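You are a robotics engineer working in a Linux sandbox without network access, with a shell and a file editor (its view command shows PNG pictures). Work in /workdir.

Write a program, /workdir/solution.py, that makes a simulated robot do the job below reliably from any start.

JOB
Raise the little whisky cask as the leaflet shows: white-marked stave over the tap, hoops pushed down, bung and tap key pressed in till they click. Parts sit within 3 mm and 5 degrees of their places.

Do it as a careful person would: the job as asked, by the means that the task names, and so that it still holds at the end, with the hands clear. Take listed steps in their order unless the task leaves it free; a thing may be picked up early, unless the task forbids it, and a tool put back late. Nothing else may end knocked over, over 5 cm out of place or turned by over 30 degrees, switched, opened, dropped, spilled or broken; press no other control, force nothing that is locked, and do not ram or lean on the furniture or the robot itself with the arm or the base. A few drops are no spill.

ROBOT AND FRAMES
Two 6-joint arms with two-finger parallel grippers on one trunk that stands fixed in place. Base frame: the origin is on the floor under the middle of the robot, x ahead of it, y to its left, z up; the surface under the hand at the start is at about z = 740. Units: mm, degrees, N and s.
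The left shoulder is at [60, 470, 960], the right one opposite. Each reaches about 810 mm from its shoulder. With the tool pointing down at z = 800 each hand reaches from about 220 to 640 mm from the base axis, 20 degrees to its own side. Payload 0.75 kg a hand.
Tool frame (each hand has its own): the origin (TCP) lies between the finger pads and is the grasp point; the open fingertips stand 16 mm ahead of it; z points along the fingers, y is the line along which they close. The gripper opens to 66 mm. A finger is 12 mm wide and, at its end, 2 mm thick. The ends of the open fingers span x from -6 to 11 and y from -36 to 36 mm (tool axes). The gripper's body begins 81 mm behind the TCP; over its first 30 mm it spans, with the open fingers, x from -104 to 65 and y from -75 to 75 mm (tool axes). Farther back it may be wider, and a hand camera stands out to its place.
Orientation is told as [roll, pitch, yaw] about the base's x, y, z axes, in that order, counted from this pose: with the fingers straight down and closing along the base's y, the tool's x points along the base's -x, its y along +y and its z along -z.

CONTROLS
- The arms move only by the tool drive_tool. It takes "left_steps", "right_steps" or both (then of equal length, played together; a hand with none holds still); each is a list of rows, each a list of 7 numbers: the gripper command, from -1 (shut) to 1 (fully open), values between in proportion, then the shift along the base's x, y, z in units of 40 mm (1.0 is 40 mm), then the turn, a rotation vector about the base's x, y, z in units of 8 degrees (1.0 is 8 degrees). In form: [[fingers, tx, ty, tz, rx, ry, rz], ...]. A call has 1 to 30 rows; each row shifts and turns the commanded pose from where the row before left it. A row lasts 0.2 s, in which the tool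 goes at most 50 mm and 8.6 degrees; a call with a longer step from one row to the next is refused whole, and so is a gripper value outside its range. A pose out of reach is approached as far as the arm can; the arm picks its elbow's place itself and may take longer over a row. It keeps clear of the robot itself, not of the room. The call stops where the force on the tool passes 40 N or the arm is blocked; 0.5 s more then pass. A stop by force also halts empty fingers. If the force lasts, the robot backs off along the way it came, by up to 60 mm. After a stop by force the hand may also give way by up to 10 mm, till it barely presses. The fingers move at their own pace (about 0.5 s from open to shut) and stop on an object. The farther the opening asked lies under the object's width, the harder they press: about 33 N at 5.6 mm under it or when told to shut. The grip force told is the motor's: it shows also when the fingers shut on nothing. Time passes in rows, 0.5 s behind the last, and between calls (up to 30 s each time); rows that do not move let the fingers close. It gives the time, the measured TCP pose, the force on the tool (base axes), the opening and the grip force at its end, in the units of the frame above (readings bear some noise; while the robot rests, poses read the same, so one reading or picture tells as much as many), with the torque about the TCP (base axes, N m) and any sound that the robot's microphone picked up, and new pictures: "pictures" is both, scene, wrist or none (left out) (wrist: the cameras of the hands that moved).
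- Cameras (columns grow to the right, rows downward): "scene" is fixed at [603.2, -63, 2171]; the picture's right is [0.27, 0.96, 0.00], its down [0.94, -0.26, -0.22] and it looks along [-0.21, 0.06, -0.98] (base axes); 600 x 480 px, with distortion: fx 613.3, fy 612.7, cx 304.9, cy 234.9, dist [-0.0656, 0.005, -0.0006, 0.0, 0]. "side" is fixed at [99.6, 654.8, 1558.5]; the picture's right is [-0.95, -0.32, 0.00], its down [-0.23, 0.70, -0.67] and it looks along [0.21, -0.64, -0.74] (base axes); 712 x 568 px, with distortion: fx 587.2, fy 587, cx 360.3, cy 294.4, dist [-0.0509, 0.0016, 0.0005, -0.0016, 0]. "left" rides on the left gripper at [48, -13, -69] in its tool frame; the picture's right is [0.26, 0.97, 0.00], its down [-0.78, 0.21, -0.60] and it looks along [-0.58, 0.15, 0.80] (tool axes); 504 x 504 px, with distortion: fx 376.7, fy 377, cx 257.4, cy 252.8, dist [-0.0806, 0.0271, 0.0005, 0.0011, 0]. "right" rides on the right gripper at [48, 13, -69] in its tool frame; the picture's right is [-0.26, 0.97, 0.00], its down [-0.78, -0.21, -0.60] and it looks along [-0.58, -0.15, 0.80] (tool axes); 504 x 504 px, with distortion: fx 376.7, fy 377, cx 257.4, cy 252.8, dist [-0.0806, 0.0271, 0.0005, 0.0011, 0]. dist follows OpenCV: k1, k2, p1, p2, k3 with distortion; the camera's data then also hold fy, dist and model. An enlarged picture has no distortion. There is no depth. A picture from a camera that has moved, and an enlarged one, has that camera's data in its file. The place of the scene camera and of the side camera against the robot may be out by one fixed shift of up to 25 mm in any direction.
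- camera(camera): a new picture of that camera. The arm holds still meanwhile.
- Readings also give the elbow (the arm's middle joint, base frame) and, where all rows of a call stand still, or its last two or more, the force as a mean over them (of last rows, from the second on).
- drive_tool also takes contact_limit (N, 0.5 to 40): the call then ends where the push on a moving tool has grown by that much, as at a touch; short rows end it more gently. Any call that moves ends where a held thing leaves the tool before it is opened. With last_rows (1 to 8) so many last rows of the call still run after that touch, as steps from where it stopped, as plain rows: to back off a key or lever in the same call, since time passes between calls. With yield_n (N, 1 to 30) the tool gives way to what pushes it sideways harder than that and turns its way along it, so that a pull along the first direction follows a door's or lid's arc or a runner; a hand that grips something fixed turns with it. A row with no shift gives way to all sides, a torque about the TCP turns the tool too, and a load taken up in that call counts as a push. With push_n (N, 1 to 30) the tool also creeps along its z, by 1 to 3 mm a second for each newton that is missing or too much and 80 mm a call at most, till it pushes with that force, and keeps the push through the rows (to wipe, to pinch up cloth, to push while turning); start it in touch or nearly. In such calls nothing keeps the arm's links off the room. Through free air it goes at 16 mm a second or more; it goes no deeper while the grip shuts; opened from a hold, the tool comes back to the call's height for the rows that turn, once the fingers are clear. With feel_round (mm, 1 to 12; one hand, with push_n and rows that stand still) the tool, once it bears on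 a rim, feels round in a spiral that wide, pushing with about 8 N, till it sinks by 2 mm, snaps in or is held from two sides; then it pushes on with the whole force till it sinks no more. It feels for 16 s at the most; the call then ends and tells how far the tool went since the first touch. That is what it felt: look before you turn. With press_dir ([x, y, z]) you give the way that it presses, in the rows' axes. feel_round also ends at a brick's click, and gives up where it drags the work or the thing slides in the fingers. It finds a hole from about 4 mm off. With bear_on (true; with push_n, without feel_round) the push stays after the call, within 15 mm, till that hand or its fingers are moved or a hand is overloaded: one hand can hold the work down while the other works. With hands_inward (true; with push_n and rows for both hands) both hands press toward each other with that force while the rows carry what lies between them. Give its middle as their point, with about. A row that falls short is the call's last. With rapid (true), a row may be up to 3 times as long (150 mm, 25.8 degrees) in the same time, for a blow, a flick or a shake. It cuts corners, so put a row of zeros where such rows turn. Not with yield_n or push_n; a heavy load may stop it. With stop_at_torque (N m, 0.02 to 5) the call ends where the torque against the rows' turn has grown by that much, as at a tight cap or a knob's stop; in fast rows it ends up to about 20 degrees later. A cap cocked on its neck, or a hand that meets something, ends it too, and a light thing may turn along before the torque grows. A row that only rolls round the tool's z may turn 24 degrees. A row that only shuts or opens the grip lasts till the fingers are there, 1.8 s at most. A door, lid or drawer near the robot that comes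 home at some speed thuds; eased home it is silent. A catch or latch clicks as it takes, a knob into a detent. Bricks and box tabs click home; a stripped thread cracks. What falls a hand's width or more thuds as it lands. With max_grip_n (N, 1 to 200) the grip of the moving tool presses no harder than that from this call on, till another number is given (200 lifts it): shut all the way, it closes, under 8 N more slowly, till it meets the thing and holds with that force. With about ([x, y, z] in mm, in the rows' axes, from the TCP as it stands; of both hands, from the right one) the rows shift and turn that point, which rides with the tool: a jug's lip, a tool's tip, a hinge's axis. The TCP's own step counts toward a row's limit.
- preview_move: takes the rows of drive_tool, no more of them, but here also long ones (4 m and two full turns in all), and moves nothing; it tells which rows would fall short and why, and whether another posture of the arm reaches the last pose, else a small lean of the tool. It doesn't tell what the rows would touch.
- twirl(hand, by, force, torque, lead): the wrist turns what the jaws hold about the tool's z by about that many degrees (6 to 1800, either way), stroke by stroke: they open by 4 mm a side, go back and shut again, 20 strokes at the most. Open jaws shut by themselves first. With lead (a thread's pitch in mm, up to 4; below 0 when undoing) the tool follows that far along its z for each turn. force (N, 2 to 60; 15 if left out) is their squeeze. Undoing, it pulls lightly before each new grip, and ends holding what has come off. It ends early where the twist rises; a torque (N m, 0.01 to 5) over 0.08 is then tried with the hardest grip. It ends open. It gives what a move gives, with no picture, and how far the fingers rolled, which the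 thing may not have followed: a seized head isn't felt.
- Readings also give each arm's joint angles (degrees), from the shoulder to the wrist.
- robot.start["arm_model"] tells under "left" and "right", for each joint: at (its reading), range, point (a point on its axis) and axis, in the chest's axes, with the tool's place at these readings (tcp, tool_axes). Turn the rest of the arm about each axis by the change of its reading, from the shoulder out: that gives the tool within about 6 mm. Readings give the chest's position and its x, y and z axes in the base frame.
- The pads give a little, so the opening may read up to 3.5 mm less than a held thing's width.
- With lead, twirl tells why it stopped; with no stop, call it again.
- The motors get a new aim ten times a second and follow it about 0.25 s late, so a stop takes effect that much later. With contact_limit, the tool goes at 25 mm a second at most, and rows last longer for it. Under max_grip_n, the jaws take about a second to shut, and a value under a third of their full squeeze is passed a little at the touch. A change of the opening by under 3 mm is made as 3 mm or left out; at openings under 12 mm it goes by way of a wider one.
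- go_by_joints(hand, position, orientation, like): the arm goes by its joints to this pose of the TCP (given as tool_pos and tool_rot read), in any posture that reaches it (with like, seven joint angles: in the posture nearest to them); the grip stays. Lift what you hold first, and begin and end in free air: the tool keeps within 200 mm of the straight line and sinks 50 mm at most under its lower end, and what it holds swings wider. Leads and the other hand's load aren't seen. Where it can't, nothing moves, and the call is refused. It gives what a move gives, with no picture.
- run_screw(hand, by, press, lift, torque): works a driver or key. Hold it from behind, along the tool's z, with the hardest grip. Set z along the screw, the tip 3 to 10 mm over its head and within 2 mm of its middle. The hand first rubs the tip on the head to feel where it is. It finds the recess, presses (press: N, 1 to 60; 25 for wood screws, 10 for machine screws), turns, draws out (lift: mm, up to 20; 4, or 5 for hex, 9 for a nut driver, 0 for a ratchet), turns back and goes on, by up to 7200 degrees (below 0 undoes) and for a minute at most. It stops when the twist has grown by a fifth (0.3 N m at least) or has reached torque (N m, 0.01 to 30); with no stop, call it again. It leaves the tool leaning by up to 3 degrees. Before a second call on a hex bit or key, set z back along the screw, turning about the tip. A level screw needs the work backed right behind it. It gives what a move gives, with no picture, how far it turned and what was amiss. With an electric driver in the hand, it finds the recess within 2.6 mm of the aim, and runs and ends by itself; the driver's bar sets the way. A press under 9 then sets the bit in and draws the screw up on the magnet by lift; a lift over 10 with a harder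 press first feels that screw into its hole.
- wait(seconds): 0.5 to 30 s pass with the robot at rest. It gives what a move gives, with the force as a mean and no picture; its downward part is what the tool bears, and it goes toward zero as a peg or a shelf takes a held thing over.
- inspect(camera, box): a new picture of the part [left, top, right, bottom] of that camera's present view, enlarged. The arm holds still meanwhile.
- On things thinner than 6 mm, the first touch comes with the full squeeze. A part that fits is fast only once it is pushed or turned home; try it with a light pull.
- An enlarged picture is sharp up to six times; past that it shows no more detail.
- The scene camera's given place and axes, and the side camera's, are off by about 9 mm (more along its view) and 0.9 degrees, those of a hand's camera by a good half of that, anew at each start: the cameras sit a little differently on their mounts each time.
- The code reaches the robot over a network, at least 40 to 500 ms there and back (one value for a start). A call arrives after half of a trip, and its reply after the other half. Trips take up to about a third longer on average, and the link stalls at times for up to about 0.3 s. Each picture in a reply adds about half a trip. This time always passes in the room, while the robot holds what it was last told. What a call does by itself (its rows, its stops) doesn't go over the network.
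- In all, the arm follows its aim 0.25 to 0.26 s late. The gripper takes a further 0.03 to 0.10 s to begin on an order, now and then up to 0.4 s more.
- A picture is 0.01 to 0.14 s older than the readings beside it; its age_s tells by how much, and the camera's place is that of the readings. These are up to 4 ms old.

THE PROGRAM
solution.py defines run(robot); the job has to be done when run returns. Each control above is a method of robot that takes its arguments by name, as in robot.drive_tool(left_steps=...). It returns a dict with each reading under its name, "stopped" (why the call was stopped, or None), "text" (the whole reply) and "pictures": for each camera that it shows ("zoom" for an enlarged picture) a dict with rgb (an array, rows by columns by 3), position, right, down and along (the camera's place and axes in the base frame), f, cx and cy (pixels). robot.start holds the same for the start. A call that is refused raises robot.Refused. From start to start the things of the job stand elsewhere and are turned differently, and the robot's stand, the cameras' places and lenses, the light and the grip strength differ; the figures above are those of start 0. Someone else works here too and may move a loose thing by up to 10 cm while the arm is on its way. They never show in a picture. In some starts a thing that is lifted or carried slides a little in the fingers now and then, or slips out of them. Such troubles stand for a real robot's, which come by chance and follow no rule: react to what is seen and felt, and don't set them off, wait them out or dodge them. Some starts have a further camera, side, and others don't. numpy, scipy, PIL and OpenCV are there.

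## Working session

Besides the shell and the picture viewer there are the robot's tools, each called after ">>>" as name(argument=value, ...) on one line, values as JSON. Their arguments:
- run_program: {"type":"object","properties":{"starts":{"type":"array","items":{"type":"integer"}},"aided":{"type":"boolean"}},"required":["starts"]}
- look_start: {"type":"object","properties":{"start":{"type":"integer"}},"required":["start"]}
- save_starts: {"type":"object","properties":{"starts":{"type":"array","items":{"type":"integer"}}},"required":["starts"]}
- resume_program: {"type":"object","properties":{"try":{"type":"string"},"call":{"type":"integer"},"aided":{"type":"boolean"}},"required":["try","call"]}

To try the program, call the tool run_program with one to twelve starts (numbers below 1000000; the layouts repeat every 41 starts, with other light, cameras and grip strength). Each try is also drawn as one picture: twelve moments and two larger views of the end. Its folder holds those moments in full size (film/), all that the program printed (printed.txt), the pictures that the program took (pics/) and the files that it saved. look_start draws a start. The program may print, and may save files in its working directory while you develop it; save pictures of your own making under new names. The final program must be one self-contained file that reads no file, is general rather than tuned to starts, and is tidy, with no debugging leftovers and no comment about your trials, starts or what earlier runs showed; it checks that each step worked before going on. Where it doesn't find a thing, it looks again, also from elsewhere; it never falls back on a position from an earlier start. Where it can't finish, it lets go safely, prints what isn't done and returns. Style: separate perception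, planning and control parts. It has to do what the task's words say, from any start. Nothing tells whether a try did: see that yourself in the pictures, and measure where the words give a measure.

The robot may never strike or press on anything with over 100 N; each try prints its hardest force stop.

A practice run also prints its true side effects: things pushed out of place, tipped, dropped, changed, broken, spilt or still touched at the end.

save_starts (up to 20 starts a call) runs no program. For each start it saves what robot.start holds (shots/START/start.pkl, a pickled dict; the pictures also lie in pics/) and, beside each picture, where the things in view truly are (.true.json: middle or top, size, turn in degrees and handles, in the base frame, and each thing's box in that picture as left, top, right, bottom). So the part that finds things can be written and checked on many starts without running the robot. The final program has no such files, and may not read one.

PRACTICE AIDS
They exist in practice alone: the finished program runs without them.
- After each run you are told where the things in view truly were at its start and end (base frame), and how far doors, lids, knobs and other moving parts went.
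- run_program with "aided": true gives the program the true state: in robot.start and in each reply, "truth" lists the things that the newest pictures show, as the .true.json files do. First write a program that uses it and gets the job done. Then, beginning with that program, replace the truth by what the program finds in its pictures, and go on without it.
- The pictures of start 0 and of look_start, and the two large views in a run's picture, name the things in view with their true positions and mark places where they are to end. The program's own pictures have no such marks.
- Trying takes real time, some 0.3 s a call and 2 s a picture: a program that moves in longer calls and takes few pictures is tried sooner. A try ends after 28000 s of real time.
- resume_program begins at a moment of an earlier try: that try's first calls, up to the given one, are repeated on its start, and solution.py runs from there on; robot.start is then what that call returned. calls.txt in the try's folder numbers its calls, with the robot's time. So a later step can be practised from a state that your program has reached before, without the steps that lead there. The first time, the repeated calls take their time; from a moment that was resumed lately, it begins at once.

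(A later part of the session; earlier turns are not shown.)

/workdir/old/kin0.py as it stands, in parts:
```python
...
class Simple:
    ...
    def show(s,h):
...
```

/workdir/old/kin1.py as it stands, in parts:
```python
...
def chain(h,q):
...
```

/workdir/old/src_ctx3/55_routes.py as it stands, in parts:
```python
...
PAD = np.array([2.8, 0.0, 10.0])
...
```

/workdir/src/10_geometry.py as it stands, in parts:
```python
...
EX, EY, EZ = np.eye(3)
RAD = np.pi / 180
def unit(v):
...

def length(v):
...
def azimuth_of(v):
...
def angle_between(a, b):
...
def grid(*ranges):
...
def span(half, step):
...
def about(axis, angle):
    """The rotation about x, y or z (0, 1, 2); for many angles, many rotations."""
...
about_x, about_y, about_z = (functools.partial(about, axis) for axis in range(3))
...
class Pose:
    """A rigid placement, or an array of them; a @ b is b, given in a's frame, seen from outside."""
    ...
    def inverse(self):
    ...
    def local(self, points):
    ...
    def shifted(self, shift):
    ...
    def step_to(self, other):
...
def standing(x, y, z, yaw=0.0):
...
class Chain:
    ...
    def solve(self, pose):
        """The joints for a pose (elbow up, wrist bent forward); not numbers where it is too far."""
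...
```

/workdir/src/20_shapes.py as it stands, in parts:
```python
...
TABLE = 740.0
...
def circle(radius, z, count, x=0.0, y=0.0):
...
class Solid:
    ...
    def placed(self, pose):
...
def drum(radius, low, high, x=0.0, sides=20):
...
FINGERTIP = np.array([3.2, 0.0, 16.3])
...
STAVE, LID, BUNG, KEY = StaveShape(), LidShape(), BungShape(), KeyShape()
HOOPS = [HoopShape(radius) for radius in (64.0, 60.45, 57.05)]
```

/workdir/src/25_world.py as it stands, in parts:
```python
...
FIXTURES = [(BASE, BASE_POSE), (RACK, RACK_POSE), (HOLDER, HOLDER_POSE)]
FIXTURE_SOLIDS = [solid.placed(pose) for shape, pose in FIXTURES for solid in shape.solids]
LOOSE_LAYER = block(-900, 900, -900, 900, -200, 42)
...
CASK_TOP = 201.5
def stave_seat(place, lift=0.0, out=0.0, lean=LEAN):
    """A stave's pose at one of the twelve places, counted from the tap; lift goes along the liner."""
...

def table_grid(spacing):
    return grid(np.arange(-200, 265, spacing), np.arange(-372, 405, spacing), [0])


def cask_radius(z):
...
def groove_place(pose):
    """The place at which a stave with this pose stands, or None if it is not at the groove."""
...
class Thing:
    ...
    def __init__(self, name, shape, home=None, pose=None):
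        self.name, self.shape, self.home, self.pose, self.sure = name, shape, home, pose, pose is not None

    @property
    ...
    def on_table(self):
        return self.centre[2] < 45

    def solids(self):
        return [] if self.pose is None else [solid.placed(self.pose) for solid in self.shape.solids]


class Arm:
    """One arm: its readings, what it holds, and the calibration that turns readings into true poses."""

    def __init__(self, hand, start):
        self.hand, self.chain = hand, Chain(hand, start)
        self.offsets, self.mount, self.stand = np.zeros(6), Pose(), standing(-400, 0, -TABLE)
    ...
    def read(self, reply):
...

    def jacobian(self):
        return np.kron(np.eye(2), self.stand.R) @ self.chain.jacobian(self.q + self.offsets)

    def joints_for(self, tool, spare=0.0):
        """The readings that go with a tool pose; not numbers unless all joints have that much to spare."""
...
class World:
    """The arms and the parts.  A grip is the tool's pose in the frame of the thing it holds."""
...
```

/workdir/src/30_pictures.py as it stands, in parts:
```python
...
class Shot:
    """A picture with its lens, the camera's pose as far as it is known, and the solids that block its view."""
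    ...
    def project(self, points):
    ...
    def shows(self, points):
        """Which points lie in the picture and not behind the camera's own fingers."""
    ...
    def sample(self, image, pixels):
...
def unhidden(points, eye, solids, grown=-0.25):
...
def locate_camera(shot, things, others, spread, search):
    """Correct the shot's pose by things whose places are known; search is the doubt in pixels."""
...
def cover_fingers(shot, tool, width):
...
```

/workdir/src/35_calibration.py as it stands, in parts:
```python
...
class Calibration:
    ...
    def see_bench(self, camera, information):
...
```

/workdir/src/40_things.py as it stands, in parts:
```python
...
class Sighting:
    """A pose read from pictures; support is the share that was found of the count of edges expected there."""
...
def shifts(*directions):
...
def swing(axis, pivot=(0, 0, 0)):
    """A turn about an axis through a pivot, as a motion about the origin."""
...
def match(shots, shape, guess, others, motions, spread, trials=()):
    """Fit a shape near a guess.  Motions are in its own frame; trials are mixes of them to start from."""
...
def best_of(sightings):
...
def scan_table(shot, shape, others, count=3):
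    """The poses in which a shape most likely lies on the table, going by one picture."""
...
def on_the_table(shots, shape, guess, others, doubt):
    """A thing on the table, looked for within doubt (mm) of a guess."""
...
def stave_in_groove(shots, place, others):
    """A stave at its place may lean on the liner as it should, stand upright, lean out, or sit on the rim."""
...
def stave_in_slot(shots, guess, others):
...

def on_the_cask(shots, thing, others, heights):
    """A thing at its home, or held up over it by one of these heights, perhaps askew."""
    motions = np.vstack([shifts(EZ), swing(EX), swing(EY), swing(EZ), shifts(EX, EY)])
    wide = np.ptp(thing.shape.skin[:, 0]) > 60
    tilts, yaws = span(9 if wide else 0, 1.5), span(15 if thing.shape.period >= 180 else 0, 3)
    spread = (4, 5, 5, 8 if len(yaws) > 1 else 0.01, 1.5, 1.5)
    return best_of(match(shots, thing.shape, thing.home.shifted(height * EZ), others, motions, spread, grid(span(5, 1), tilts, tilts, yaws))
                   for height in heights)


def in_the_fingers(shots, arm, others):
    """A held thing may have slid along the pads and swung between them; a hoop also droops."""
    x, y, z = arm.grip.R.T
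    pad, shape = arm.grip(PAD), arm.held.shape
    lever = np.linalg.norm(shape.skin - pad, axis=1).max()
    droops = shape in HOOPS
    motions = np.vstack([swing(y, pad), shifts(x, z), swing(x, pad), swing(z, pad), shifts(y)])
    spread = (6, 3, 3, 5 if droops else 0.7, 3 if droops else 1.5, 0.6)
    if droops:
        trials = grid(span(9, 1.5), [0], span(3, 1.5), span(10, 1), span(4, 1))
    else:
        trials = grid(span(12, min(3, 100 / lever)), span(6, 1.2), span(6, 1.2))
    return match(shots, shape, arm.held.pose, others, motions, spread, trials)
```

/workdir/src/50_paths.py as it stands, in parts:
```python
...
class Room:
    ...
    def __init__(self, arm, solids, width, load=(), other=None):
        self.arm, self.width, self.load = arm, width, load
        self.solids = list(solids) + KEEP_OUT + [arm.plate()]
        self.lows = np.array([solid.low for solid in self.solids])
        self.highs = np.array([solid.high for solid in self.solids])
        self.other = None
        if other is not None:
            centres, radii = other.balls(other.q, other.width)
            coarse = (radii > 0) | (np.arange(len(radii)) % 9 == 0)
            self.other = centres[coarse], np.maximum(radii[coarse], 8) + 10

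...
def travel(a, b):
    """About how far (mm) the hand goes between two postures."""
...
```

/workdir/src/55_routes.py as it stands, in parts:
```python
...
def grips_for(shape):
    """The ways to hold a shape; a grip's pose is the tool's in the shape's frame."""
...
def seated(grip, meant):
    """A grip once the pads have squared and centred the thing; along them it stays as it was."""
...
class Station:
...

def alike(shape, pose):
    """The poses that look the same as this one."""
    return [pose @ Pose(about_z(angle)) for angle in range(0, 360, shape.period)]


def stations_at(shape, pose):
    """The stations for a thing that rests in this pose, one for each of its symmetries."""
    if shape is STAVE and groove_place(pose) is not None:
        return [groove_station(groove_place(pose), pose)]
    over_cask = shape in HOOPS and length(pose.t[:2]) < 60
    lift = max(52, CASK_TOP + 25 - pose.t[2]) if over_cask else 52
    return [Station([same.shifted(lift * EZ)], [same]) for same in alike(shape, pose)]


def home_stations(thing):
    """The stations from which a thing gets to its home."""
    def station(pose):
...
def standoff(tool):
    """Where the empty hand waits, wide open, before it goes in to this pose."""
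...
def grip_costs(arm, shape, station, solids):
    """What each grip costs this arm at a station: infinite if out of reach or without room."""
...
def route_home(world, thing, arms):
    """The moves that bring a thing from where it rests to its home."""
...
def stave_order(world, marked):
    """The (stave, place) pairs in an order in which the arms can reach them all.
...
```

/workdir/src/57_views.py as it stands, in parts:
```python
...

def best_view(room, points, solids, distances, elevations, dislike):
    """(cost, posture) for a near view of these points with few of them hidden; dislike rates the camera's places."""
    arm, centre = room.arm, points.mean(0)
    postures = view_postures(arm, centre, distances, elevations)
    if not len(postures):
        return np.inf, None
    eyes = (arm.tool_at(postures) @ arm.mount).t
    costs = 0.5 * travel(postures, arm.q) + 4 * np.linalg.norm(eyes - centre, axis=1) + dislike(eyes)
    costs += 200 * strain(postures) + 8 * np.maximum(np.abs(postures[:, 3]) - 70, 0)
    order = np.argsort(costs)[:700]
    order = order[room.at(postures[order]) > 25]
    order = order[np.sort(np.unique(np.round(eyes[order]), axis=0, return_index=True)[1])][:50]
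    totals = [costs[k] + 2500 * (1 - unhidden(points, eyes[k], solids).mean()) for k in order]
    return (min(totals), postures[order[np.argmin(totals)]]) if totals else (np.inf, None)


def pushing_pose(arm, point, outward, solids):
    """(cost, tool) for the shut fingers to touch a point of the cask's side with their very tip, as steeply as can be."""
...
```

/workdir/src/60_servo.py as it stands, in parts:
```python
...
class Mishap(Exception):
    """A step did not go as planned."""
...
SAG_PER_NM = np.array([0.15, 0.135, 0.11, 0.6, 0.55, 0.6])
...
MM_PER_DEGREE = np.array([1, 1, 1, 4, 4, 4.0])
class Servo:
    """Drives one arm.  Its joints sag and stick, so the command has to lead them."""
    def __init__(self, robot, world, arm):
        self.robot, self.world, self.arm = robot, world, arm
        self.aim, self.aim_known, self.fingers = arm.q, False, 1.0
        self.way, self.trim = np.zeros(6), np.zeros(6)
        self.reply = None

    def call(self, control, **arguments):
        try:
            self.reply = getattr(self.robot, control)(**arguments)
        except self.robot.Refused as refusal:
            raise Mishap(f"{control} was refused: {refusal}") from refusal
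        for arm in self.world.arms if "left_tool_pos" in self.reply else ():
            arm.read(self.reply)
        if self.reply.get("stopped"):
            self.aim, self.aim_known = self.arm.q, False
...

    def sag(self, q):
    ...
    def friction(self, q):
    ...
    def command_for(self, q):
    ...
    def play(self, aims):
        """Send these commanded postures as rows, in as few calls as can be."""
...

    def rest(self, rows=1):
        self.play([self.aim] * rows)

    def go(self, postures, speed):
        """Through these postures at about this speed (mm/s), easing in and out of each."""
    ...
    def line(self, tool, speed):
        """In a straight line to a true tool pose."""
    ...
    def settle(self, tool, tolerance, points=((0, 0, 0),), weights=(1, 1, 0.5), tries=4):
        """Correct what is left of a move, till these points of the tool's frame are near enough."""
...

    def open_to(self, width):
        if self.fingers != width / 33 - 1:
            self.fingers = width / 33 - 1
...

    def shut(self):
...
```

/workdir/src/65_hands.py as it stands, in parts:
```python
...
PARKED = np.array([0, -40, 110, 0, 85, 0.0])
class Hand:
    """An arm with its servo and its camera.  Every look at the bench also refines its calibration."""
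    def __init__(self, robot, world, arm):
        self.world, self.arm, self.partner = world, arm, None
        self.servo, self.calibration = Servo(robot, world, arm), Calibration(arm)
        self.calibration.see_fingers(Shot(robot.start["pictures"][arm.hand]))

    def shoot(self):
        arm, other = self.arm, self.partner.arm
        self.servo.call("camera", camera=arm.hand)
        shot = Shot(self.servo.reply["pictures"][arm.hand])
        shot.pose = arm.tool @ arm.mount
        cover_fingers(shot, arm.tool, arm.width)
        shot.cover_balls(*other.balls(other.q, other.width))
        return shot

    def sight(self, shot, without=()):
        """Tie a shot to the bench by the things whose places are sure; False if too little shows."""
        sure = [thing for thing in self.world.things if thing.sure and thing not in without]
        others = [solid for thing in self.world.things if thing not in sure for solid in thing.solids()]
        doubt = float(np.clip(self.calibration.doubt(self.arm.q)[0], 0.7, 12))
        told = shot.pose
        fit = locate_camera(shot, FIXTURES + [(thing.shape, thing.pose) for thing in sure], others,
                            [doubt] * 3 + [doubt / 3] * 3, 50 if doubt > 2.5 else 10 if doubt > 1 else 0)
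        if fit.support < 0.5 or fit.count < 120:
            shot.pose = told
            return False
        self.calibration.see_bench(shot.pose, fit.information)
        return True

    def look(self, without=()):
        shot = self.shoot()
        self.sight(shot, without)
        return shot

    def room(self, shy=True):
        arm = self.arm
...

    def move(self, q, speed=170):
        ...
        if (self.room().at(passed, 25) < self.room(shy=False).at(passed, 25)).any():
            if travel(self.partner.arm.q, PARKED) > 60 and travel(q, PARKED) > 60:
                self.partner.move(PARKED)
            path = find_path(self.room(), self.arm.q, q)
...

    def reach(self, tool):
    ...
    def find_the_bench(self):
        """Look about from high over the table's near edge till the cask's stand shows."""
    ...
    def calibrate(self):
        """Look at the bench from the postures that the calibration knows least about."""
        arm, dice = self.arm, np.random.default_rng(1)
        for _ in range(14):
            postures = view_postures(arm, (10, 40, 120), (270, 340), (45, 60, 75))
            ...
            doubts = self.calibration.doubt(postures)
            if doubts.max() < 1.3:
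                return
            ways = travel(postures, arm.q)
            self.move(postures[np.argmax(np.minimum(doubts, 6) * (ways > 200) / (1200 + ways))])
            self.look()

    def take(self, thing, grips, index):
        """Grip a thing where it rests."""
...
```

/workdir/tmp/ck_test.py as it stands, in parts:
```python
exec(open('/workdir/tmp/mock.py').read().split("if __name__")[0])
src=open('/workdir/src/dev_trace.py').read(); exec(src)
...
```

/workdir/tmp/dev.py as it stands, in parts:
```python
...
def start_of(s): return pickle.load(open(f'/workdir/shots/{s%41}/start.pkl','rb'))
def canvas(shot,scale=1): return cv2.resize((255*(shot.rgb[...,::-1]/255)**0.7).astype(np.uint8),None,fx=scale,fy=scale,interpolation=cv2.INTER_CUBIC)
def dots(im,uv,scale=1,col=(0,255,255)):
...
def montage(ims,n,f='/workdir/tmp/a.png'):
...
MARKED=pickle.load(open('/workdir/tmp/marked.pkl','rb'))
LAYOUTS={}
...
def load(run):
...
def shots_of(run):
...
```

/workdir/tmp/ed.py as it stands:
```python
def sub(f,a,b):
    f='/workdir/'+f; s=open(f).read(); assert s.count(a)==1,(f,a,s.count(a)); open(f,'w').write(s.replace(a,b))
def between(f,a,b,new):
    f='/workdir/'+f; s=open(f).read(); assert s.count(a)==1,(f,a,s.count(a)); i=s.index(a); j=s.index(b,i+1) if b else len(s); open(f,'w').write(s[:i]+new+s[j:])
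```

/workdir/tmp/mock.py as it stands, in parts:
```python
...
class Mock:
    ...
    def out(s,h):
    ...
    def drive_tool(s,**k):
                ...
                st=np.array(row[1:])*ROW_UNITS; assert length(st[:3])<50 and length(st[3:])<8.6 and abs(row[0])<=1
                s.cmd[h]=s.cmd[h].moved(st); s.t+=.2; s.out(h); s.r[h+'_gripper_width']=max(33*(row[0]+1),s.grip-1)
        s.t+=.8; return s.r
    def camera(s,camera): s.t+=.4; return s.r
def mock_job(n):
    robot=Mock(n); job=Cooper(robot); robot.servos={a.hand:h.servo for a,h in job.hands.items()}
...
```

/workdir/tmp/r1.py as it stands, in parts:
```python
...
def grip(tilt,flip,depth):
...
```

```bash
cd /workdir; python3 - <<'EOF'
exec(open('tmp/ed.py').read())
f='src/60_servo.py'
sub(f,'''        self.reply = None

''','''        self.reply, self.clicked = None, False

''')
sub(f,'''        if self.reply.get("stopped"):''','''        self.clicked |= "click" in self.reply["text"].lower()
        if self.reply.get("stopped"):''')
sub(f,'''    def rest(self, rows=1):
        self.play([self.aim] * rows)
''','''    def rest(self, rows):
        self.play([self.aim] * rows)
''')
sub(f,'''    def open_to(self, width):''','''    def press(self, force, point, depth):
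        """Lean harder and harder on a point of the tool's frame, till a click or till it has sunk by depth."""
        arm, start, self.clicked = self.arm, self.arm.tool, False
        with contextlib.suppress(Mishap):
            for share in (0.35, 0.6, 0.8, 1, 1, 1, 1):
                height = arm.tool(point)[2]
                q = arm.joints_for(start.shifted((height - start(point)[2]) * EZ), -5)
                q = q if np.isfinite(q).all() else arm.q
                give = SAG_PER_NM * (arm.jacobian(point)[:3].T @ force) * share / RAD / 1000
                aim = q - self.sag(q) + give + self.friction(q) * np.clip(give / 0.2, -1, 1)
                self.play([*np.linspace(self.aim, aim, 4)[1:], aim])
                sunk = start(point)[2] - arm.tool(point)[2]
                if self.clicked or sunk > depth or (share == 1 and height - arm.tool(point)[2] < 0.7):
                    break
            self.way, self.trim = np.zeros(6), np.zeros(6)
            self.play(np.linspace(self.aim, self.command_for(arm.q), 4)[1:])

    def open_to(self, width):''')
sub('src/25_world.py','''    def jacobian(self):
        return np.kron(np.eye(2), self.stand.R) @ self.chain.jacobian(self.q + self.offsets)
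''','''    def jacobian(self, point=(0, 0, 0)):
        """The step over the bench of a point of the tool's frame, for one degree of each joint."""
        return np.kron(np.eye(2), self.stand.R) @ self.chain.jacobian(self.q + self.offsets, self.stand.local(self.tool(point)))
''')
sub('src/50_paths.py','np.maximum(radii[coarse], 8) + 10','np.maximum(radii[coarse], 8) + (40 if other.held else 10)')
f='src/65_hands.py'
between(f,'    def shoot(self):','    def room(','''    def shoot(self):
        arm = self.arm
        self.servo.call("camera", camera=arm.hand)
        shot = Shot(self.servo.reply["pictures"][arm.hand])
        shot.pose, shot.blockers = arm.tool @ arm.mount, self.partner.arm.solids()
        cover_fingers(shot, arm.tool, arm.width)
        return shot

    def sight(self, shot):
        """Tie a shot to the bench by the things whose places are sure; False if too little shows."""
        sure = [(thing.shape, thing.pose) for thing in self.world.things if thing.sure]
        others = [solid for thing in self.world.things if not thing.sure for solid in thing.solids()]
        doubt = float(np.clip(self.calibration.doubt(self.arm.q)[0], 1.0, 12))
        told = shot.pose
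        fit = locate_camera(shot, FIXTURES + sure, others, [doubt] * 3 + [doubt / 3] * 3, 50 if doubt > 2.5 else 8)
        if fit.support < 0.5 or (fit.support - 0.25) * np.sqrt(fit.count) < 3:
            shot.pose = told
            return False
        self.calibration.see_bench(shot.pose, fit.information)
        return True

    def look(self):
        shot = self.shoot()
        self.sight(shot)
        return shot

''')
sub(f,'''            if travel(self.partner.arm.q, PARKED) > 60 and travel(q, PARKED) > 60:
''','''            if not self.partner.arm.held and min(travel(self.partner.arm.q, PARKED), travel(q, PARKED)) > 60:
''')
sub(f,'''        """Look at the bench from the postures that the calibration knows least about."""
        arm, dice = self.arm, np.random.default_rng(1)
''','''        """Look at the bench from the postures that the calibration knows least about; the shots taken."""
        arm, dice, shots = self.arm, np.random.default_rng(1), []
''')
sub(f,'''            if doubts.max() < 1.3:
                return
''','''            if doubts.max() < 1.3:
                break
''')
between(f,'''            self.look()

    def take(''',None,'''            shots.append(self.look())
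        return shots

    def take(self, thing, grip):
        """Grip a thing where it rests, after a last look at it."""
        arm, servo = self.arm, self.servo
        servo.open_to(66)
        self.reach(standoff(thing.pose @ grip.pose))
        sighting = at_rest([self.look()], thing, self.world.solids([thing]))
        if sighting.good:
            thing.pose = sighting.pose
        elif thing.on_table and sighting.count > 12 and sighting.contrast < 0.6:
            raise Mishap(f"the {thing.name} is no longer where it was")
        tool = thing.pose @ grip.pose
        servo.open_to(grip.opening)
        if thing.on_table:
            servo.line(tool.shifted(18 * EZ), 60)
            servo.settle(tool.shifted(18 * EZ), 1.2, [PAD], (1, 1, 0.2))
        servo.line(tool, 40)
        if length(arm.tool(PAD) - tool(PAD)) > 7:
            raise Mishap(f"the fingers do not get round the {thing.name}")
        servo.settle(tool, 1.0, [PAD, *grip.pose.local(thing.shape.marks[:1])], (1, 1, 0.9))
        servo.shut()
        thing.sure, self.width_held = False, grip.width
        arm.held, arm.grip = thing, seated(thing.pose.inverse() @ arm.tool, grip.pose)
        self.feel()

    def feel(self):
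        """Make sure by the opening that the thing is between the fingers."""
        arm = self.arm
        if abs(arm.width - self.width_held + 1.5) > 3.5:
            name, arm.held = arm.held.name, None
            raise Mishap(f"the {name} is not in the fingers")

    def carry(self, pose, speed):
        self.servo.line(pose @ self.arm.grip, speed)
        self.feel()

    def lift(self, station):
        for pose in station.above[::-1]:
            self.carry(pose, 50)

    def lower(self, station, nudge=(0, 0, 0)):
        """Bring the held thing down a station's way; False if something holds it up."""
        arm, thing = self.arm, self.arm.held
        marks = arm.grip.local(thing.shape.marks)
        for pose in station.above:
            self.carry(pose.shifted(nudge), 30)
            self.servo.settle(pose.shifted(nudge) @ arm.grip, 0.9 if pose is station.above[-1] else 2, marks, (1, 1, 0.4))
        for pose in station.down:
            self.carry(pose.shifted(nudge - 1.2 * EZ), 30)
            if thing.pose.t[2] - pose.t[2] > 3.5:
                return False
        if station.force:
            self.servo.press(-station.force * EZ, PAD, thing.pose.t[2] - station.pose.t[2] + 3)
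            thing.clicked = self.servo.clicked
        return True

    def let_go(self, opening):
        arm, servo = self.arm, self.servo
        arm.held = None
        servo.open_to(max(opening, arm.width))
        self.back_off(standoff(arm.tool))
        servo.open_to(66)

    def back_off(self, tool):
        """In a straight line to this pose, or as near to it as the arm gets."""
        arm = self.arm
        if np.isfinite(arm.joints_for(tool)).all():
            self.servo.line(tool, 60)
        else:
            J = arm.jacobian() * MM_PER_DEGREE[:, None]
            self.servo.go([arm.q + np.linalg.solve(J.T @ J + np.eye(6), J.T @ (arm.tool.step_to(tool) * MM_PER_DEGREE))], 60)

    def stroke(self, tool, outward, shifts, force=None, depth=0):
        """Touch the cask's side with the shut fingers, go through these shifts of the pose, and perhaps press."""
        servo = self.servo
        servo.open_to(0)
        self.reach(tool.shifted(22 * outward + 12 * EZ))
        try:
            for shift in shifts:
                servo.line(tool.shifted(shift), 25)
            if force is not None:
                servo.press(force, FINGERTIP, depth)
        finally:
            self.back_off(tool.shifted(22 * outward + 12 * EZ))


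''')
sub(f,'''        self.world, self.arm, self.partner = world, arm, None
''','''        self.world, self.arm, self.partner, self.width_held = world, arm, None, 0.0
''')
sub('src/25_world.py','''        self.name, self.shape, self.home, self.pose, self.sure = name, shape, home, pose, pose is not None
''','''        self.name, self.shape, self.home, self.pose = name, shape, home, pose
        self.sure, self.clicked = pose is not None, False
''')
f='src/40_things.py'
between(f,'def on_the_cask','def in_the_fingers','''def on_the_cask(shots, thing, others):
    """A thing at its home, or held up over it, perhaps askew."""
    shape, home = thing.shape, thing.home
    motions = np.vstack([shifts(EZ), swing(EX), swing(EY), swing(EZ), shifts(EX, EY)])
    tilts, yaws = span(9 if shape in HOOPS or shape is LID else 0, 1.5), span(15 if shape is KEY else 0, 3)
    spread = (4, 5, 5, 8 if shape is KEY else 0.01, 1.5, 1.5)
    heights = np.arange(0, CASK_TOP + 5 - home.t[2] if shape in HOOPS else 17, 8)
    found = best_of(match(shots, shape, home.shifted(height * EZ), others, motions, spread, grid(span(5, 1), tilts, tilts, yaws))
                    for height in heights)
    found.pose = max(alike(shape, found.pose), key=lambda pose: pose.R[:, 0] @ thing.pose.R[:, 0])
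    return found


def at_rest(shots, thing, others):
    """A resting thing, looked for about where it is believed to be."""
    if thing.on_table:
        return on_the_table(shots, thing.shape, thing.pose, others, 6)
    if thing.shape is not STAVE:
        return on_the_cask(shots, thing, others)
    place = groove_place(thing.pose)
    return stave_in_slot(shots, thing.pose, others) if place is None else stave_in_groove(shots, place, others)


def whiteness(shots, stave):
    """How pale a stave's top is; wood has far less blue than red."""
    top = stave.pose([(x, 0, STAVE.LENGTH) for x in (-6, 0, 6)])
    hues = [shot.sample(shot.hue, shot.project(top)).mean(0) for shot in shots
            if shot.shows(top).all() and unhidden(top, shot.pose.t, shot.blockers).all()]
    return np.median([hue[2] / hue[0] for hue in hues] or [0])


''')
between('src/55_routes.py','def alike(','def stations_at','')
sub('src/25_world.py','def table_grid(','''def alike(shape, pose):
    """The poses that look the same as this one."""
    return [pose @ Pose(about_z(angle)) for angle in range(0, 360, shape.period)]


def table_grid(''')
EOF
cat > src/67_lookout.py <<'EOF'
# ======================================================================================
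# Control: taking the cameras to where they see things
# ======================================================================================

class Lookout:
    def __init__(self, world, hands):
        self.world, self.hands = world, hands

    def view(self, points, distances, elevations, without=(), dislike=lambda eyes: 0):
        """A shot of these points by the empty hand that has the better view."""
        options = []
        for hand in self.hands:
            if not hand.arm.held:
                busy = hand.partner.arm.held is not None
                solids = self.world.solids(without) + (hand.partner.arm.solids() if busy else [])
                options.append((*best_view(hand.room(shy=busy), points, solids, distances, elevations, dislike), hand))
        _, q, hand = min(options, key=lambda option: option[0])
        if q is None:
            raise Mishap("no camera gets a view")
        hand.move(q)
        hand.servo.open_to(66)
        return hand.look()

    def views_round(self, points, count, distances, elevations, without=()):
        """Shots of these points from sides that lie well apart."""
        shots, centre = [], points.mean(0)

        def dislike(eyes):
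            return sum(900 * unit(eyes[:, :2] - centre[:2]) @ unit(shot.pose.t[:2] - centre[:2])
                       + 12 * np.maximum(150 - np.linalg.norm(eyes - shot.pose.t, axis=1), 0) for shot in shots)

        for _ in range(count):
            shots.append(self.view(points, distances, elevations, without, dislike))
        return shots

    def check_grip(self, hand):
        """See with both cameras how the held thing sits in the fingers; False if it does not show there."""
        arm, thing = hand.arm, hand.arm.held
        shots = [hand.look()]

        def dislike(eyes):
            return (1200 * (1 - np.abs(unit(eyes - thing.centre) @ arm.tool.R[:, 0 if thing.shape in HOOPS else 1]))
                    + 12 * np.maximum(150 - np.linalg.norm(eyes - shots[-1].pose.t, axis=1), 0))

        for _ in range(2):
            with contextlib.suppress(Mishap):
                shots.append(self.view(thing.pose(thing.shape.skin[::3]), view_distances(thing.shape), (10, 25, 40, 55), [thing], dislike))
            sighting = in_the_fingers(shots, arm, self.world.solids([thing]))
            if sighting.good:
                thing.pose, arm.grip = sighting.pose, sighting.pose.inverse() @ arm.tool
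                return True
        return False

    def measure(self, thing):
        """Look from two sides where a thing is believed to rest; False if it is not there."""
        elevations = (55, 70, 85) if thing.on_table else (20, 30, 45)
        shots = self.views_round(thing.pose(thing.shape.skin[::3]), 2, view_distances(thing.shape), elevations, [thing])
        sighting = at_rest(shots, thing, self.world.solids([thing]))
        if sighting.good:
            thing.pose = sighting.pose
        return sighting.good

    def measure_ring(self, staves):
        """Look down on the staves in the groove; the ones that could be made out."""
        shots = self.views_round(circle(50, CASK_TOP + 1, 12)[:, :3], 2, (210, 250, 300), (50, 62))
        return [stave for stave in staves if self.update(shots, stave)]

    def update(self, shots, thing):
        sighting = at_rest(shots, thing, self.world.solids([thing]))
        if sighting.good:
            thing.pose = sighting.pose
        return sighting.good

    def search_table(self, things, near):
        """Look over the table, beginning near a point, till these things are found."""
        for thing in things:
            thing.pose = None
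        for elevations in ((70, 85), (50, 60)):
            unseen = table_grid(20).astype(float) + 8 * EZ
            unseen = unseen[np.min([solid.gap(unseen) for solid in FIXTURE_SOLIDS], axis=0) > 10]
            for _ in range(22):
                missing = [thing for thing in things if thing.pose is None]
                if not missing or not len(unseen):
                    break
                first = unseen[np.linalg.norm(unseen - near, axis=1).argmin()]
                patch = np.linalg.norm(unseen - first, axis=1) < 130
                near, seen = unseen[patch].mean(0), np.linalg.norm(unseen - first, axis=1) < 30
                with contextlib.suppress(Mishap):
                    shot = self.view(unseen[patch][::3], (300, 350, 400, 450), elevations)
                    self.pick_out(shot, missing)
                    seen |= (shot.shows(unseen[:, None] + circle(18, 0, 4)[:, :3]).all(1) & (cdist(unseen, [shot.pose.t])[:, 0] < 480)
                             & unhidden(unseen, shot.pose.t, self.world.solids(self.world.loose) + shot.blockers, 6))
                unseen = unseen[~seen]

    def pick_out(self, shot, things):
        """Whatever in this shot looks like one of the things gets a closer look."""
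        for thing in things:
            others = self.world.solids()
            guesses = scan_table(shot, thing.shape, others) if thing.pose is None else []
            likely = best_of(on_the_table([shot], thing.shape, guess, others, 3) for guess in guesses)
            if likely.quality > 0.42 and likely.contrast > 0.65:
                points = likely.pose(thing.shape.skin[::3])
                closer = self.view(points, view_distances(thing.shape), (55, 70, 85))
                rivals = [rival for rival in things if rival.pose is None and (rival is thing or {rival.shape, thing.shape} <= {*HOOPS})]
                found = {rival: best_of(on_the_table([closer], rival.shape, guess, others, 4)
                                        for guess in [likely.pose] + scan_table(closer, rival.shape, others)
                                        if length(guess.t - likely.pose.t) < 60) for rival in rivals}
                best = max(found, key=lambda rival: found[rival].quality)
                if found[best].good:
                    best.pose = found[best].pose

    def find(self, thing, *poses):
        """Find a resting thing: in one of the poses in which it may be, or else somewhere on the table."""
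        for pose in poses:
            thing.pose = pose
            if self.measure(thing):
                return
        self.search_table([thing], poses[0].t)
        if thing.pose is None:
            raise Mishap(f"the {thing.name} was not found")


EOF
cat > src/70_job.py <<'EOF'
# ======================================================================================
# The job
# ======================================================================================

class Cooper:
    def __init__(self, robot):
        self.world = World(robot.start)
        self.hands = {arm: Hand(robot, self.world, arm) for arm in self.world.arms}
        for arm, hand in self.hands.items():
            hand.partner = self.hands[self.world.other(arm)]
        self.lookout = Lookout(self.world, list(self.hands.values()))
        self.marked = None
        world = self.world
        self.to_do = [("finding the cask's stand", self.get_bearings), ("finding the parts", self.find_parts),
                      ("raising the staves", self.raise_staves), ("closing the ring", self.close_ring)]
        self.to_do += [("fitting the " + hoop.name, functools.partial(self.fit_hoop, hoop)) for hoop in world.hoops]
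        self.to_do += [("pressing in the " + thing.name, functools.partial(self.press_in, thing))
                       for thing in (world.lid, world.bung, world.key)]

    def get_bearings(self):
        for hand in self.hands.values():
            hand.find_the_bench()
        shots = [shot for hand in reversed(self.hands.values()) for shot in hand.calibrate()]
        self.marked = max(self.world.staves, key=lambda stave: whiteness(shots, stave))

    def find_parts(self):
        world = self.world
        self.lookout.search_table([world.lid, *world.hoops, world.bung, world.key], world.arms[0].tool.t)

    def set_down(self, hand, station):
        """Bring the held thing to a station, with a look at the grip before each try."""
        thing = hand.arm.held
        hand.reach(station.above[0] @ hand.arm.grip)
        for nudge in ((0, 0, 0), (0, 0, 0), (0, 2, 0), (2, 0, 0), (-2, 0, 0), (0, -2, 0)):
            hand.feel()
            if not self.lookout.check_grip(hand) and thing.shape in HOOPS:
                raise Mishap(f"the {thing.name} does not show in the fingers")
            if hand.lower(station, station.pose.R @ nudge):
                return
            hand.lift(station)
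        raise Mishap(f"the {thing.name} does not go down")

    def transfer(self, thing, move):
        """Take a thing and put it at the move's end; if that fails, put it back."""
        hand, thing.pose = self.hands[move.arm], move.start.pose
        try:
            hand.take(thing, move.grip)
            hand.lift(move.start)
            self.set_down(hand, move.end)
        except Mishap:
            with contextlib.suppress(Mishap):
                if move.arm.held:
                    hand.feel()
                    hand.reach(move.start.above[0] @ move.arm.grip)
                    hand.lower(move.start)
            raise
        finally:
            hand.let_go(move.grip.opening)

    def bring(self, thing):
        """Carry a thing to its home, move by move, and see where it is after each."""
        if thing.pose is None:
            self.lookout.search_table([thing], np.zeros(3))
        for _ in range(8):
            moves = route_home(self.world, thing, self.world.arms) if thing.pose else None
            if not moves:
                raise Mishap(f"the {thing.name} is out of sight or out of reach")
            move = moves[0]
            try:
                self.transfer(thing, move)
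            except Mishap as mishap:
                print("Trying again:", mishap)
                self.lookout.find(thing, move.start.pose, move.end.pose)
            else:
                if thing.shape is not STAVE or not self.look_after_stave(self.hands[move.arm], thing):
                    self.lookout.find(thing, move.end.pose, move.start.pose)
            if thing.has_arrived():
                return
        raise Mishap(f"the {thing.name} did not get to its place")

    def look_after_stave(self, hand, stave):
        """See how a stave and its neighbours stand once it is let go; False if it does not show."""
        shots = [hand.look()]
        for other in self.world.staves:
            if other is not stave and other.pose and length(other.pose.t - stave.pose.t) < 45:
                self.lookout.update(shots, other)
        return self.lookout.update(shots, stave)

    def stroke(self, spots, *arguments):
        """Touch the cask at the handiest of these (cost, point) spots; the index of the one taken."""
        solids = self.world.solids(self.world.hoops) + [LOOSE_LAYER]
        options = [(*pushing_pose(arm, point, unit(point * (1, 1, 0)), solids), cost, index, hand)
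                   for index, (cost, point) in enumerate(spots) for arm, hand in self.hands.items()]
        _, tool, _, index, hand = min(options, key=lambda option: option[0] + option[2])
        if tool is None:
            raise Mishap("no hand gets to that side of the cask")
        hand.stroke(tool, unit(spots[index][1] * (1, 1, 0)), *arguments)
        return index

    def lean_in(self, staves):
        """Push those of the staves onto the liner that stand off it; whether there were any."""
        chest = (0, -STAVE.THICKNESS / 2, 96)
        loose = [stave for stave in staves if stave.home.local(stave.pose(chest))[1] < chest[1] - 2.5]
        for stave in loose:
            gap = stave.home(chest) - stave.pose(chest)
            inward = stave.home.R[:, 1]
            self.stroke([(0, stave.pose(chest))], [-5 * inward, inward * (gap @ inward + 4)])
            stave.pose = stave.home
        return bool(loose)

    def raise_staves(self):
        raised = []
        for stave, place in stave_order(self.world, self.marked):
            stave.home = stave_seat(place)
            self.bring(stave)
            raised.append(stave)
            with contextlib.suppress(Mishap):
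                self.lean_in(raised)

    def close_ring(self):
        staves = self.world.staves
        for _ in range(4):
            self.lookout.measure_ring(staves)
            astray = [stave for stave in staves if not stave.has_arrived()]
            for stave in astray:
                self.bring(stave)
            if not self.lean_in(staves) and not astray:
                return
        raise Mishap("not all staves lean on the liner")

    def fit_hoop(self, hoop):
        """Drop the hoop over the staves, then drive it down from its highest side, again and again."""
        self.bring(hoop)
        pushed = []
        for _ in range(4):
            ledge = hoop.pose(circle(hoop.shape.top_radius, hoop.shape.HEIGHT, 12)[:, :3])
            points = [unit(point * (1, 1, 0)) * cask_radius(point[2] + 5) + (point[2] + 5) * EZ for point in ledge]
            costs = [-0.5 * point[2] + sum(weight * unit(point[:2]) @ unit(done[:2]) for weight, done in zip((4, 1), pushed[::-1]))
                     for point in points]
            point = points[self.push_down(list(zip(costs, points)), hoop)]
            pushed.append(point)
            self.lookout.measure(hoop)

    def push_down(self, spots, hoop):
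        solids = self.world.solids([hoop]) + [LOOSE_LAYER]
        options = [(*pushing_pose(arm, point, unit(point * (1, 1, 0)), solids), cost, index, hand)
                   for index, (cost, point) in enumerate(spots) for arm, hand in self.hands.items()]
        _, tool, _, index, hand = min(options, key=lambda option: option[0] + option[2])
        if tool is None:
            raise Mishap("no hand gets to that side of the cask")
        point = spots[index][1]
        outward = unit(point * (1, 1, 0))
        hand.stroke(tool, outward, [-2 * outward, -2 * outward - 7 * EZ], -28 * EZ - 7 * outward, point[2] - hoop.home.t[2] - 12)
        return index

    def press_in(self, thing):
        self.bring(thing)

    def work(self):
        try:
            while self.to_do:
                self.to_do[0][1]()
                del self.to_do[0]
        except Mishap as mishap:
            print(f"Stopped, as {mishap}. Not done: {', '.join(name for name, _ in self.to_do)}.")
        for hand in self.hands.values():
            with contextlib.suppress(Mishap):
                hand.move(PARKED)


def run(robot):
    Cooper(robot).work()
EOF
python3 - <<'EOF'
exec(open('/workdir/tmp/ed.py').read())
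sub('src/25_world.py','''        return self.centre[2] < 45
''','''        return self.centre[2] < 45

    def has_arrived(self):
        """Whether it is at its home, but for being pushed the last of the way."""
        offset = self.home.local(self.pose.t)
        if self.shape is STAVE:
            return groove_place(self.pose) is not None and abs(offset[0]) < 3.5 and length(offset[1:]) < 5
        if self.shape in HOOPS:
            return length(offset[:2]) < 12 and not self.on_table and self.pose(self.shape.marks)[:, 2].max() < CASK_TOP - 2
        return length(offset[:2]) < 4 and abs(offset[2]) < (3 if self.shape is LID else 14) and self.pose.R[2, 2] > 0.98
''')
sub('src/57_views.py','def best_view(','''def view_distances(shape):
    return np.ptp(shape.skin, axis=0).max() * 0.7 + np.array([130, 180, 250, 330])


def best_view(''')
EOF
./build.sh
```

```text
2217 solution.py
```

```bash
cd /workdir; ls shots/0 shots/0/pics | head -20; python3 - <<'EOF'
s=open('/workdir/tmp/mock.py').read(); a=s.index('def mock_job')
s=s[:a].replace("max(33*(row[0]+1),s.grip-1)","max(33*(row[0]+1),s.grip-1,0)")+'''def true_things(n):
    T={}
    for f in glob.glob(f'/workdir/shots/{n%41}/**/*.true.json',recursive=True):
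        d=json.load(open(f))
        for t in (d if isinstance(d,list) else d.get('things',[])): T[t['name']]=np.array(t['centre'])[:2]-MARKED[n%41]+(11,135.9)
    return T
def mock_job(n):
    robot=Mock(n); job=Cooper(robot); robot.servos={a.hand:h.servo for a,h in job.hands.items()}; w=job.world
    for a in w.arms: a.stand=standing(*(MARKED[n%41]-(11,135.9)),TABLE).inverse()
    T=true_things(n); TRUE.clear(); rng=np.random.default_rng(n); sol=list(FIXTURE_SOLIDS)
    for th,nm,d in zip(w.hoops+[w.lid],('large hoop','medium hoop','small hoop','cask lid'),((-90,-175),(130,-190),(-105,305),(-110,145))):
        TRUE[th.shape]=standing(*T.get(nm,d),0); sol+=[x.placed(TRUE[th.shape]) for x in th.shape.solids]+[drum(66,0,14).placed(TRUE[th.shape])]
    for th in (w.bung,w.key):
        for _ in range(999):
            p=standing(rng.uniform(-160,200),rng.uniform(-340,60),0,rng.uniform(0,360))@th.shape.rests[0][0]
            if min(x.gap(p(th.shape.skin)).min() for x in sol)>12: break
        TRUE[th.shape]=p; sol+=[x.placed(p) for x in th.shape.solids]
    return robot,job
TRUE={}; LOG=[]
find_bench=lambda *a: Pose()
def _sight(self,shot):
    if len(self.calibration.sightings)<14: self.calibration.see_bench(shot.pose,np.diag([10,10,10,500,500,500.]))
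    return True
Hand.sight=_sight
at_rest=lambda shots,thing,others: Sighting(thing.home if thing.shape in HOOPS and not thing.on_table else thing.pose,1,100)
in_the_fingers=lambda shots,arm,others: (LOG.append('!1view') if len(shots)<2 else 0, Sighting(arm.held.pose,1,100))[1]
whiteness=lambda shots,stave: -length(stave.pose.t)
def scan_table(shot,shape,others): p=TRUE[shape](shape.skin); return [TRUE[shape]] if (shot.shows(p)&unhidden(p,shot.pose.t,others)).mean()>.7 and length(p[0]-shot.pose.t)<500 else []
on_the_table=lambda shots,shape,guess,others,doubt: Sighting(guess,float(guess is TRUE[shape]),100)
_take=Hand.take
def take(self,thing,grip):
    self.servo.robot.grip=grip.width
    if thing.shape is not STAVE: LOG.append(f'{thing.name[:3]}:{self.arm.hand[0]}{angle_between((thing.pose@grip.pose).R[:,2],-EZ):.0f}')
    _take(self,thing,grip)
Hand.take=take
_stroke=Hand.stroke
def stroke(self,tool,outward,*a): self.servo.robot.grip=0; LOG.append(f'p{self.arm.hand[0]}{azimuth_of(outward):.0f}/{angle_between(tool.R[:,2],-EZ):.0f}'); _stroke(self,tool,outward,*a)
Hand.stroke=stroke
def _press(self,force,point,depth): self.line(self.arm.tool.shifted(-(depth-3)*EZ),30); self.clicked=True
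Servo.press=_press
if __name__=='__main__':
    import faulthandler,traceback; faulthandler.dump_traceback_later(560,exit=True)
    skip='-s' in sys.argv
    for n in [int(a) for a in sys.argv[1:] if a!='-s']:
        t=time.time(); robot,job=mock_job(n); LOG.clear()
        try:
            for name,step in job.to_do:
                if skip and 'staves' in name:
                    for k,st in enumerate(job.world.staves): st.home=st.pose=stave_seat(k); st.sure=False
                else: step()
                LOG.append(f'[{robot.t:.0f}/{time.time()-t:.0f}]')
        except Mishap as e: print('MISHAP',e); traceback.print_exc(limit=-3)
        print(n,'sim',round(robot.t),'cpu',round(time.time()-t),*LOG,flush=True)
'''
open('/workdir/tmp/mock.py','w').write(s)
EOF
timeout 570 python3 tmp/mock.py 0 10
```

```text
shots/0:
pics
start.pkl

shots/0/pics:
000_left.json
000_left.png
000_left.true.json
000_right.json
000_right.png
000_right.true.json
000_scene.json
000_scene.png
000_scene.true.json
000_side.json
000_side.png
000_side.true.json
MISHAP the bung is out of sight or out of reach
0 sim 1125 cpu 49 [41/1] [88/4] [656/20] [666/21] lar:r11 pl75/15 pr-105/15 pl75/15 pr-105/15 [789/28] med:r5 pl45/15 pr-135/15 pl45/15 pr-135/15 [916/36] sma:l11 pl45/15 pr-135/15 pl45/15 pr-135/15 [1057/43] lid:l10 [1125/46]
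MISHAP the tap key is out of sight or out of reach
10 sim 1292 cpu 46 [41/1] [108/3] [734/18] [743/19] lar:l30 pl105/15 pr-75/30 pl105/15 pr-75/30 [871/26] med:r50 pl75/15 pl-135/15 pl45/15 pl-135/15 [1034/33] sma:l11 pl75/15 pl-135/15 pl45/15 pl-135/15 [1192/41] lid:l20 [1249/43] bun:r50 [1292/45]Traceback (most recent call last):
  File "/workdir/tmp/mock.py", line 70, in <module>
    else: step()
          ~~~~^^
  File "/workdir/src/70_job.py", line 157, in press_in
    self.bring(thing)
    ~~~~~~~~~~^^^^^^^
  File "/workdir/src/70_job.py", line 67, in bring
    raise Mishap(f"the {thing.name} is out of sight or out of reach")
Mishap: the bung is out of sight or out of reach
Traceback (most recent call last):
  File "/workdir/tmp/mock.py", line 70, in <module>
    else: step()
          ~~~~^^
  File "/workdir/src/70_job.py", line 157, in press_in
    self.bring(thing)
    ~~~~~~~~~~^^^^^^^
  File "/workdir/src/70_job.py", line 67, in bring
    raise Mishap(f"the {thing.name} is out of sight or out of reach")
Mishap: the tap key is out of sight or out of reach
```

```bash
cd /workdir; cat > tmp/r5.py <<'EOF'
exec(open('/workdir/tmp/mock.py').read().split("if __name__")[0])
def tiltof(g): return round(np.degrees(np.arctan2(g.pose.R[0,2]+g.pose.R[1,2],-g.pose.R[2,2])))
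def ready(s,upto):
    robot,job=mock_job(s); w=job.world
    for k,st in enumerate(w.staves): st.home=st.pose=stave_seat(k)
    for th in w.loose: th.pose=th.home if w.loose.index(th)<upto else TRUE[th.shape]
    return w
if __name__=='__main__':
  for m,s in LAYOUTS.items():
    for upto in (4,5):
        w=ready(s,upto); th=w.loose[upto]; out=[]
        for a in w.arms:
            c=np.min([grip_costs(a,th.shape,st,w.solids([th])) for st in home_stations(th)],0)
            G=grips_for(th.shape); out.append(a.hand[0]+' '+' '.join(f'{tiltof(G[i])}{"ab"[i%2]}:{c[i]:.1f}' for i in np.flatnonzero(np.isfinite(c)) if G[i].opening in (44,52) and (upto==4 and i%2==0 or abs(tiltof(G[i]))>50 and upto==5)))
        print(s,tuple(map(int,m)),th.name[:3],th.pose.t.round(),len(route_home(w,th,w.arms)),' | '.join(out))
EOF
timeout 570 python3 tmp/r5.py
```

```text
0 (361, 131) bun [-154.  -15.    0.] 0 l 50a:0.4 40a:0.3 30a:0.2 20a:0.2 10a:0.2 -10a:0.2 -20a:0.2 -30a:0.2 -40a:0.3 -50a:0.2 | r 50a:0.4 40a:0.3 30a:0.2 20a:0.2 10a:0.2 -10a:0.2 -20a:0.2 -30a:0.2 -40a:0.3 -50a:0.2
0 (361, 131) tap [177. -14.  12.] 0 l  | r 
1 (361, 180) bun [-150.  -39.    0.] 1 l 50a:0.4 40a:0.3 30a:0.2 20a:0.2 10a:0.2 0a:0.1 -10a:0.2 -20a:0.2 -30a:0.2 -40a:0.3 -50a:0.2 | r 50a:0.4 40a:0.3 30a:0.2 20a:0.2 -20a:0.2 -30a:0.2 -40a:0.3 -50a:0.2
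1 (361, 180) tap [186. -50.  12.] 0 l  | r 
2 (411, 130) bun [-127. -100.    0.] 1 l 50a:0.4 40a:0.3 30a:0.2 20a:0.2 -20a:0.2 -30a:0.2 -40a:0.3 -50a:0.2 | r 50a:0.4 40a:0.3 30a:0.2 20a:0.2 -10a:0.5 -20a:0.2 -30a:0.2 -40a:0.3 -50a:0.2
2 (411, 130) tap [  90. -297.   12.] 0 l  | r 
3 (411, 280) bun [-129. -245.    0.] 1 l 50a:0.4 40a:0.3 30a:0.2 20a:0.2 10a:0.2 0a:0.1 -10a:0.2 -20a:0.2 -30a:0.2 -40a:0.3 -50a:0.2 | r 50a:0.4 -50a:0.3
3 (411, 280) tap [ 161. -106.   12.] 0 l  | r 
4 (361, 230) bun [ 180. -135.    0.] 1 l 50a:0.4 40a:0.3 30a:0.2 20a:0.2 10a:0.2 0a:0.1 -10a:0.2 -20a:0.2 -30a:0.2 -40a:0.3 -50a:0.2 | r 50a:0.4 40a:0.3 30a:0.2 -30a:0.3 -40a:0.3 -50a:0.2
4 (361, 230) tap [-131.  -97.   12.] 0 l  | r 
5 (411, 330) bun [130. -17.   0.] 1 l 50a:0.4 40a:0.3 30a:0.2 20a:0.2 10a:0.2 0a:0.1 -10a:0.2 -20a:0.2 -30a:0.2 -40a:0.3 -50a:0.2 | r 
5 (411, 330) tap [200. -79.  12.] 0 l  | r 
6 (411, 180) bun [  34. -203.    0.] 1 l 50a:0.4 40a:0.3 30a:0.2 20a:0.2 10a:0.2 -10a:0.2 -20a:0.2 -30a:0.2 -40a:0.3 -50a:0.2 | r 50a:0.4 40a:0.3 30a:0.2 -30a:0.2 -40a:0.3 -50a:0.2
6 (411, 180) tap [-116. -319.   12.] 0 l  | r 
7 (461, 130) bun [-158.  -12.    0.] 1 l 50a:0.4 40a:0.3 30a:0.2 -30a:0.2 -40a:0.3 -50a:0.2 | r 50a:0.4 40a:0.3 30a:0.2 20a:0.3 -20a:0.4 -30a:0.2 -40a:0.3 -50a:0.2
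7 (461, 130) tap [170. -88.  12.] 0 l -73a:0.1 -68a:0.1 -65a:0.1 -62a:0.1 | r -73a:0.1 -68a:0.1 -65a:0.1 -62a:0.1
10 (511, 231) bun [ 184. -257.    0.] 1 l 50a:0.4 40a:0.3 30a:0.2 20a:0.2 -20a:0.2 -30a:0.2 -40a:0.3 -50a:0.2 | r 50a:0.6 -50a:0.7
10 (511, 231) tap [184. -10.  12.] 0 l -73a:0.1 -73b:0.1 -68a:0.1 -68b:0.1 -65a:0.1 -65b:0.1 -62a:0.1 -62b:0.2 | r 
11 (411, 230) bun [-150. -281.    0.] 1 l 50a:0.4 40a:0.3 30a:0.2 20a:0.2 10a:0.2 0a:0.1 -10a:0.2 -20a:0.2 -30a:0.2 -40a:0.3 -50a:0.2 | r 50a:0.4 40a:0.3 -40a:0.3 -50a:0.2
11 (411, 230) tap [124. -72.  12.] 0 l  | r 
14 (461, 230) bun [150. -83.   0.] 0 l 50a:0.4 40a:0.3 30a:0.2 20a:0.2 10a:0.2 0a:0.5 -10a:0.2 -20a:0.2 -30a:0.2 -40a:0.3 -50a:0.2 | r 50a:0.4 40a:0.5 -40a:0.7 -50a:0.2
14 (461, 230) tap [114. -53.  12.] 0 l -73a:0.1 -68a:0.1 -65a:0.1 -62a:0.1 | r -68a:0.4 -65a:0.4 -62a:0.4
15 (461, 180) bun [191. -27.   0.] 0 l 50a:0.4 40a:0.3 30a:0.2 20a:0.2 -10a:0.7 -20a:0.2 -30a:0.2 -40a:0.3 -50a:0.2 | r 50a:0.4 40a:0.3 30a:0.4 -30a:0.5 -40a:0.3 -50a:0.2
15 (461, 180) tap [115. -27.  12.] 0 l -73a:0.1 -68a:0.1 -65a:0.1 -62a:0.1 | r -73a:0.2 -68a:0.2 -65a:0.2 -62a:0.2
21 (461, 81) bun [-128.  -88.    0.] 1 l 50a:0.4 40a:0.3 -40a:0.3 -50a:0.2 | r 50a:0.4 40a:0.3 30a:0.2 20a:0.2 10a:0.3 -10a:0.3 -20a:0.2 -30a:0.2 -40a:0.3 -50a:0.2
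21 (461, 81) tap [ 197. -256.   12.] 1 l -73a:0.2 -68a:0.2 -65a:0.2 -62a:0.2 | r -73a:0.1 -68a:0.1 -65a:0.1 -62a:0.1
32 (361, -20) bun [-102. -111.    0.] 1 l 50a:0.4 -50a:0.2 | r 50a:0.4 40a:0.3 30a:0.2 20a:0.2 10a:0.2 0a:0.1 -10a:0.2 -20a:0.2 -30a:0.2 -40a:0.3 -50a:0.2
32 (361, -20) tap [188. -71.  12.] 0 l  | r 
```

```bash
cd /workdir; cat > tmp/p1.py <<'EOF'
exec(open('/workdir/tmp/dev.py').read())
ims=[]
for s,cnt in ((0,2),(4,1),(3,1),(14,1)):
    cx=MARKED[s][0]-11; edge=min(200-cx,-195)
    P=line((edge,-200,95),(edge,200,95),40)[:,:3]
    S=[sh for sh in shots_of(f'014_start{s}') if sh.d['width']>60]
    S.sort(key=lambda sh:-sh.shows(P).sum()*(sh.pose.t[0]-edge)/length(sh.pose.t-(edge,0,95)))
    for sh in S[:cnt]:
        im=dots(canvas(sh),sh.project(P)); dots(im,sh.project(line((-190,-200,0),(-190,200,0),40)[:,:3]),col=(255,0,255)); ims.append(im); print(s,sh.n,sh.pose.t)
st=start_of(0); sh=Shot(st['pictures']['side']); ims.append(canvas(sh)[30:534,208:712])
montage(ims,3)
EOF
timeout 200 python3 tmp/p1.py
```

```text
0 13 [ 132.06 -168.66  360.02]
0 19 [131.03 248.09 362.  ]
4 25 [130.88 249.54 361.32]
3 232 [ 42.27  54.55 295.94]
14 215 [127.36 151.81 247.69]
```

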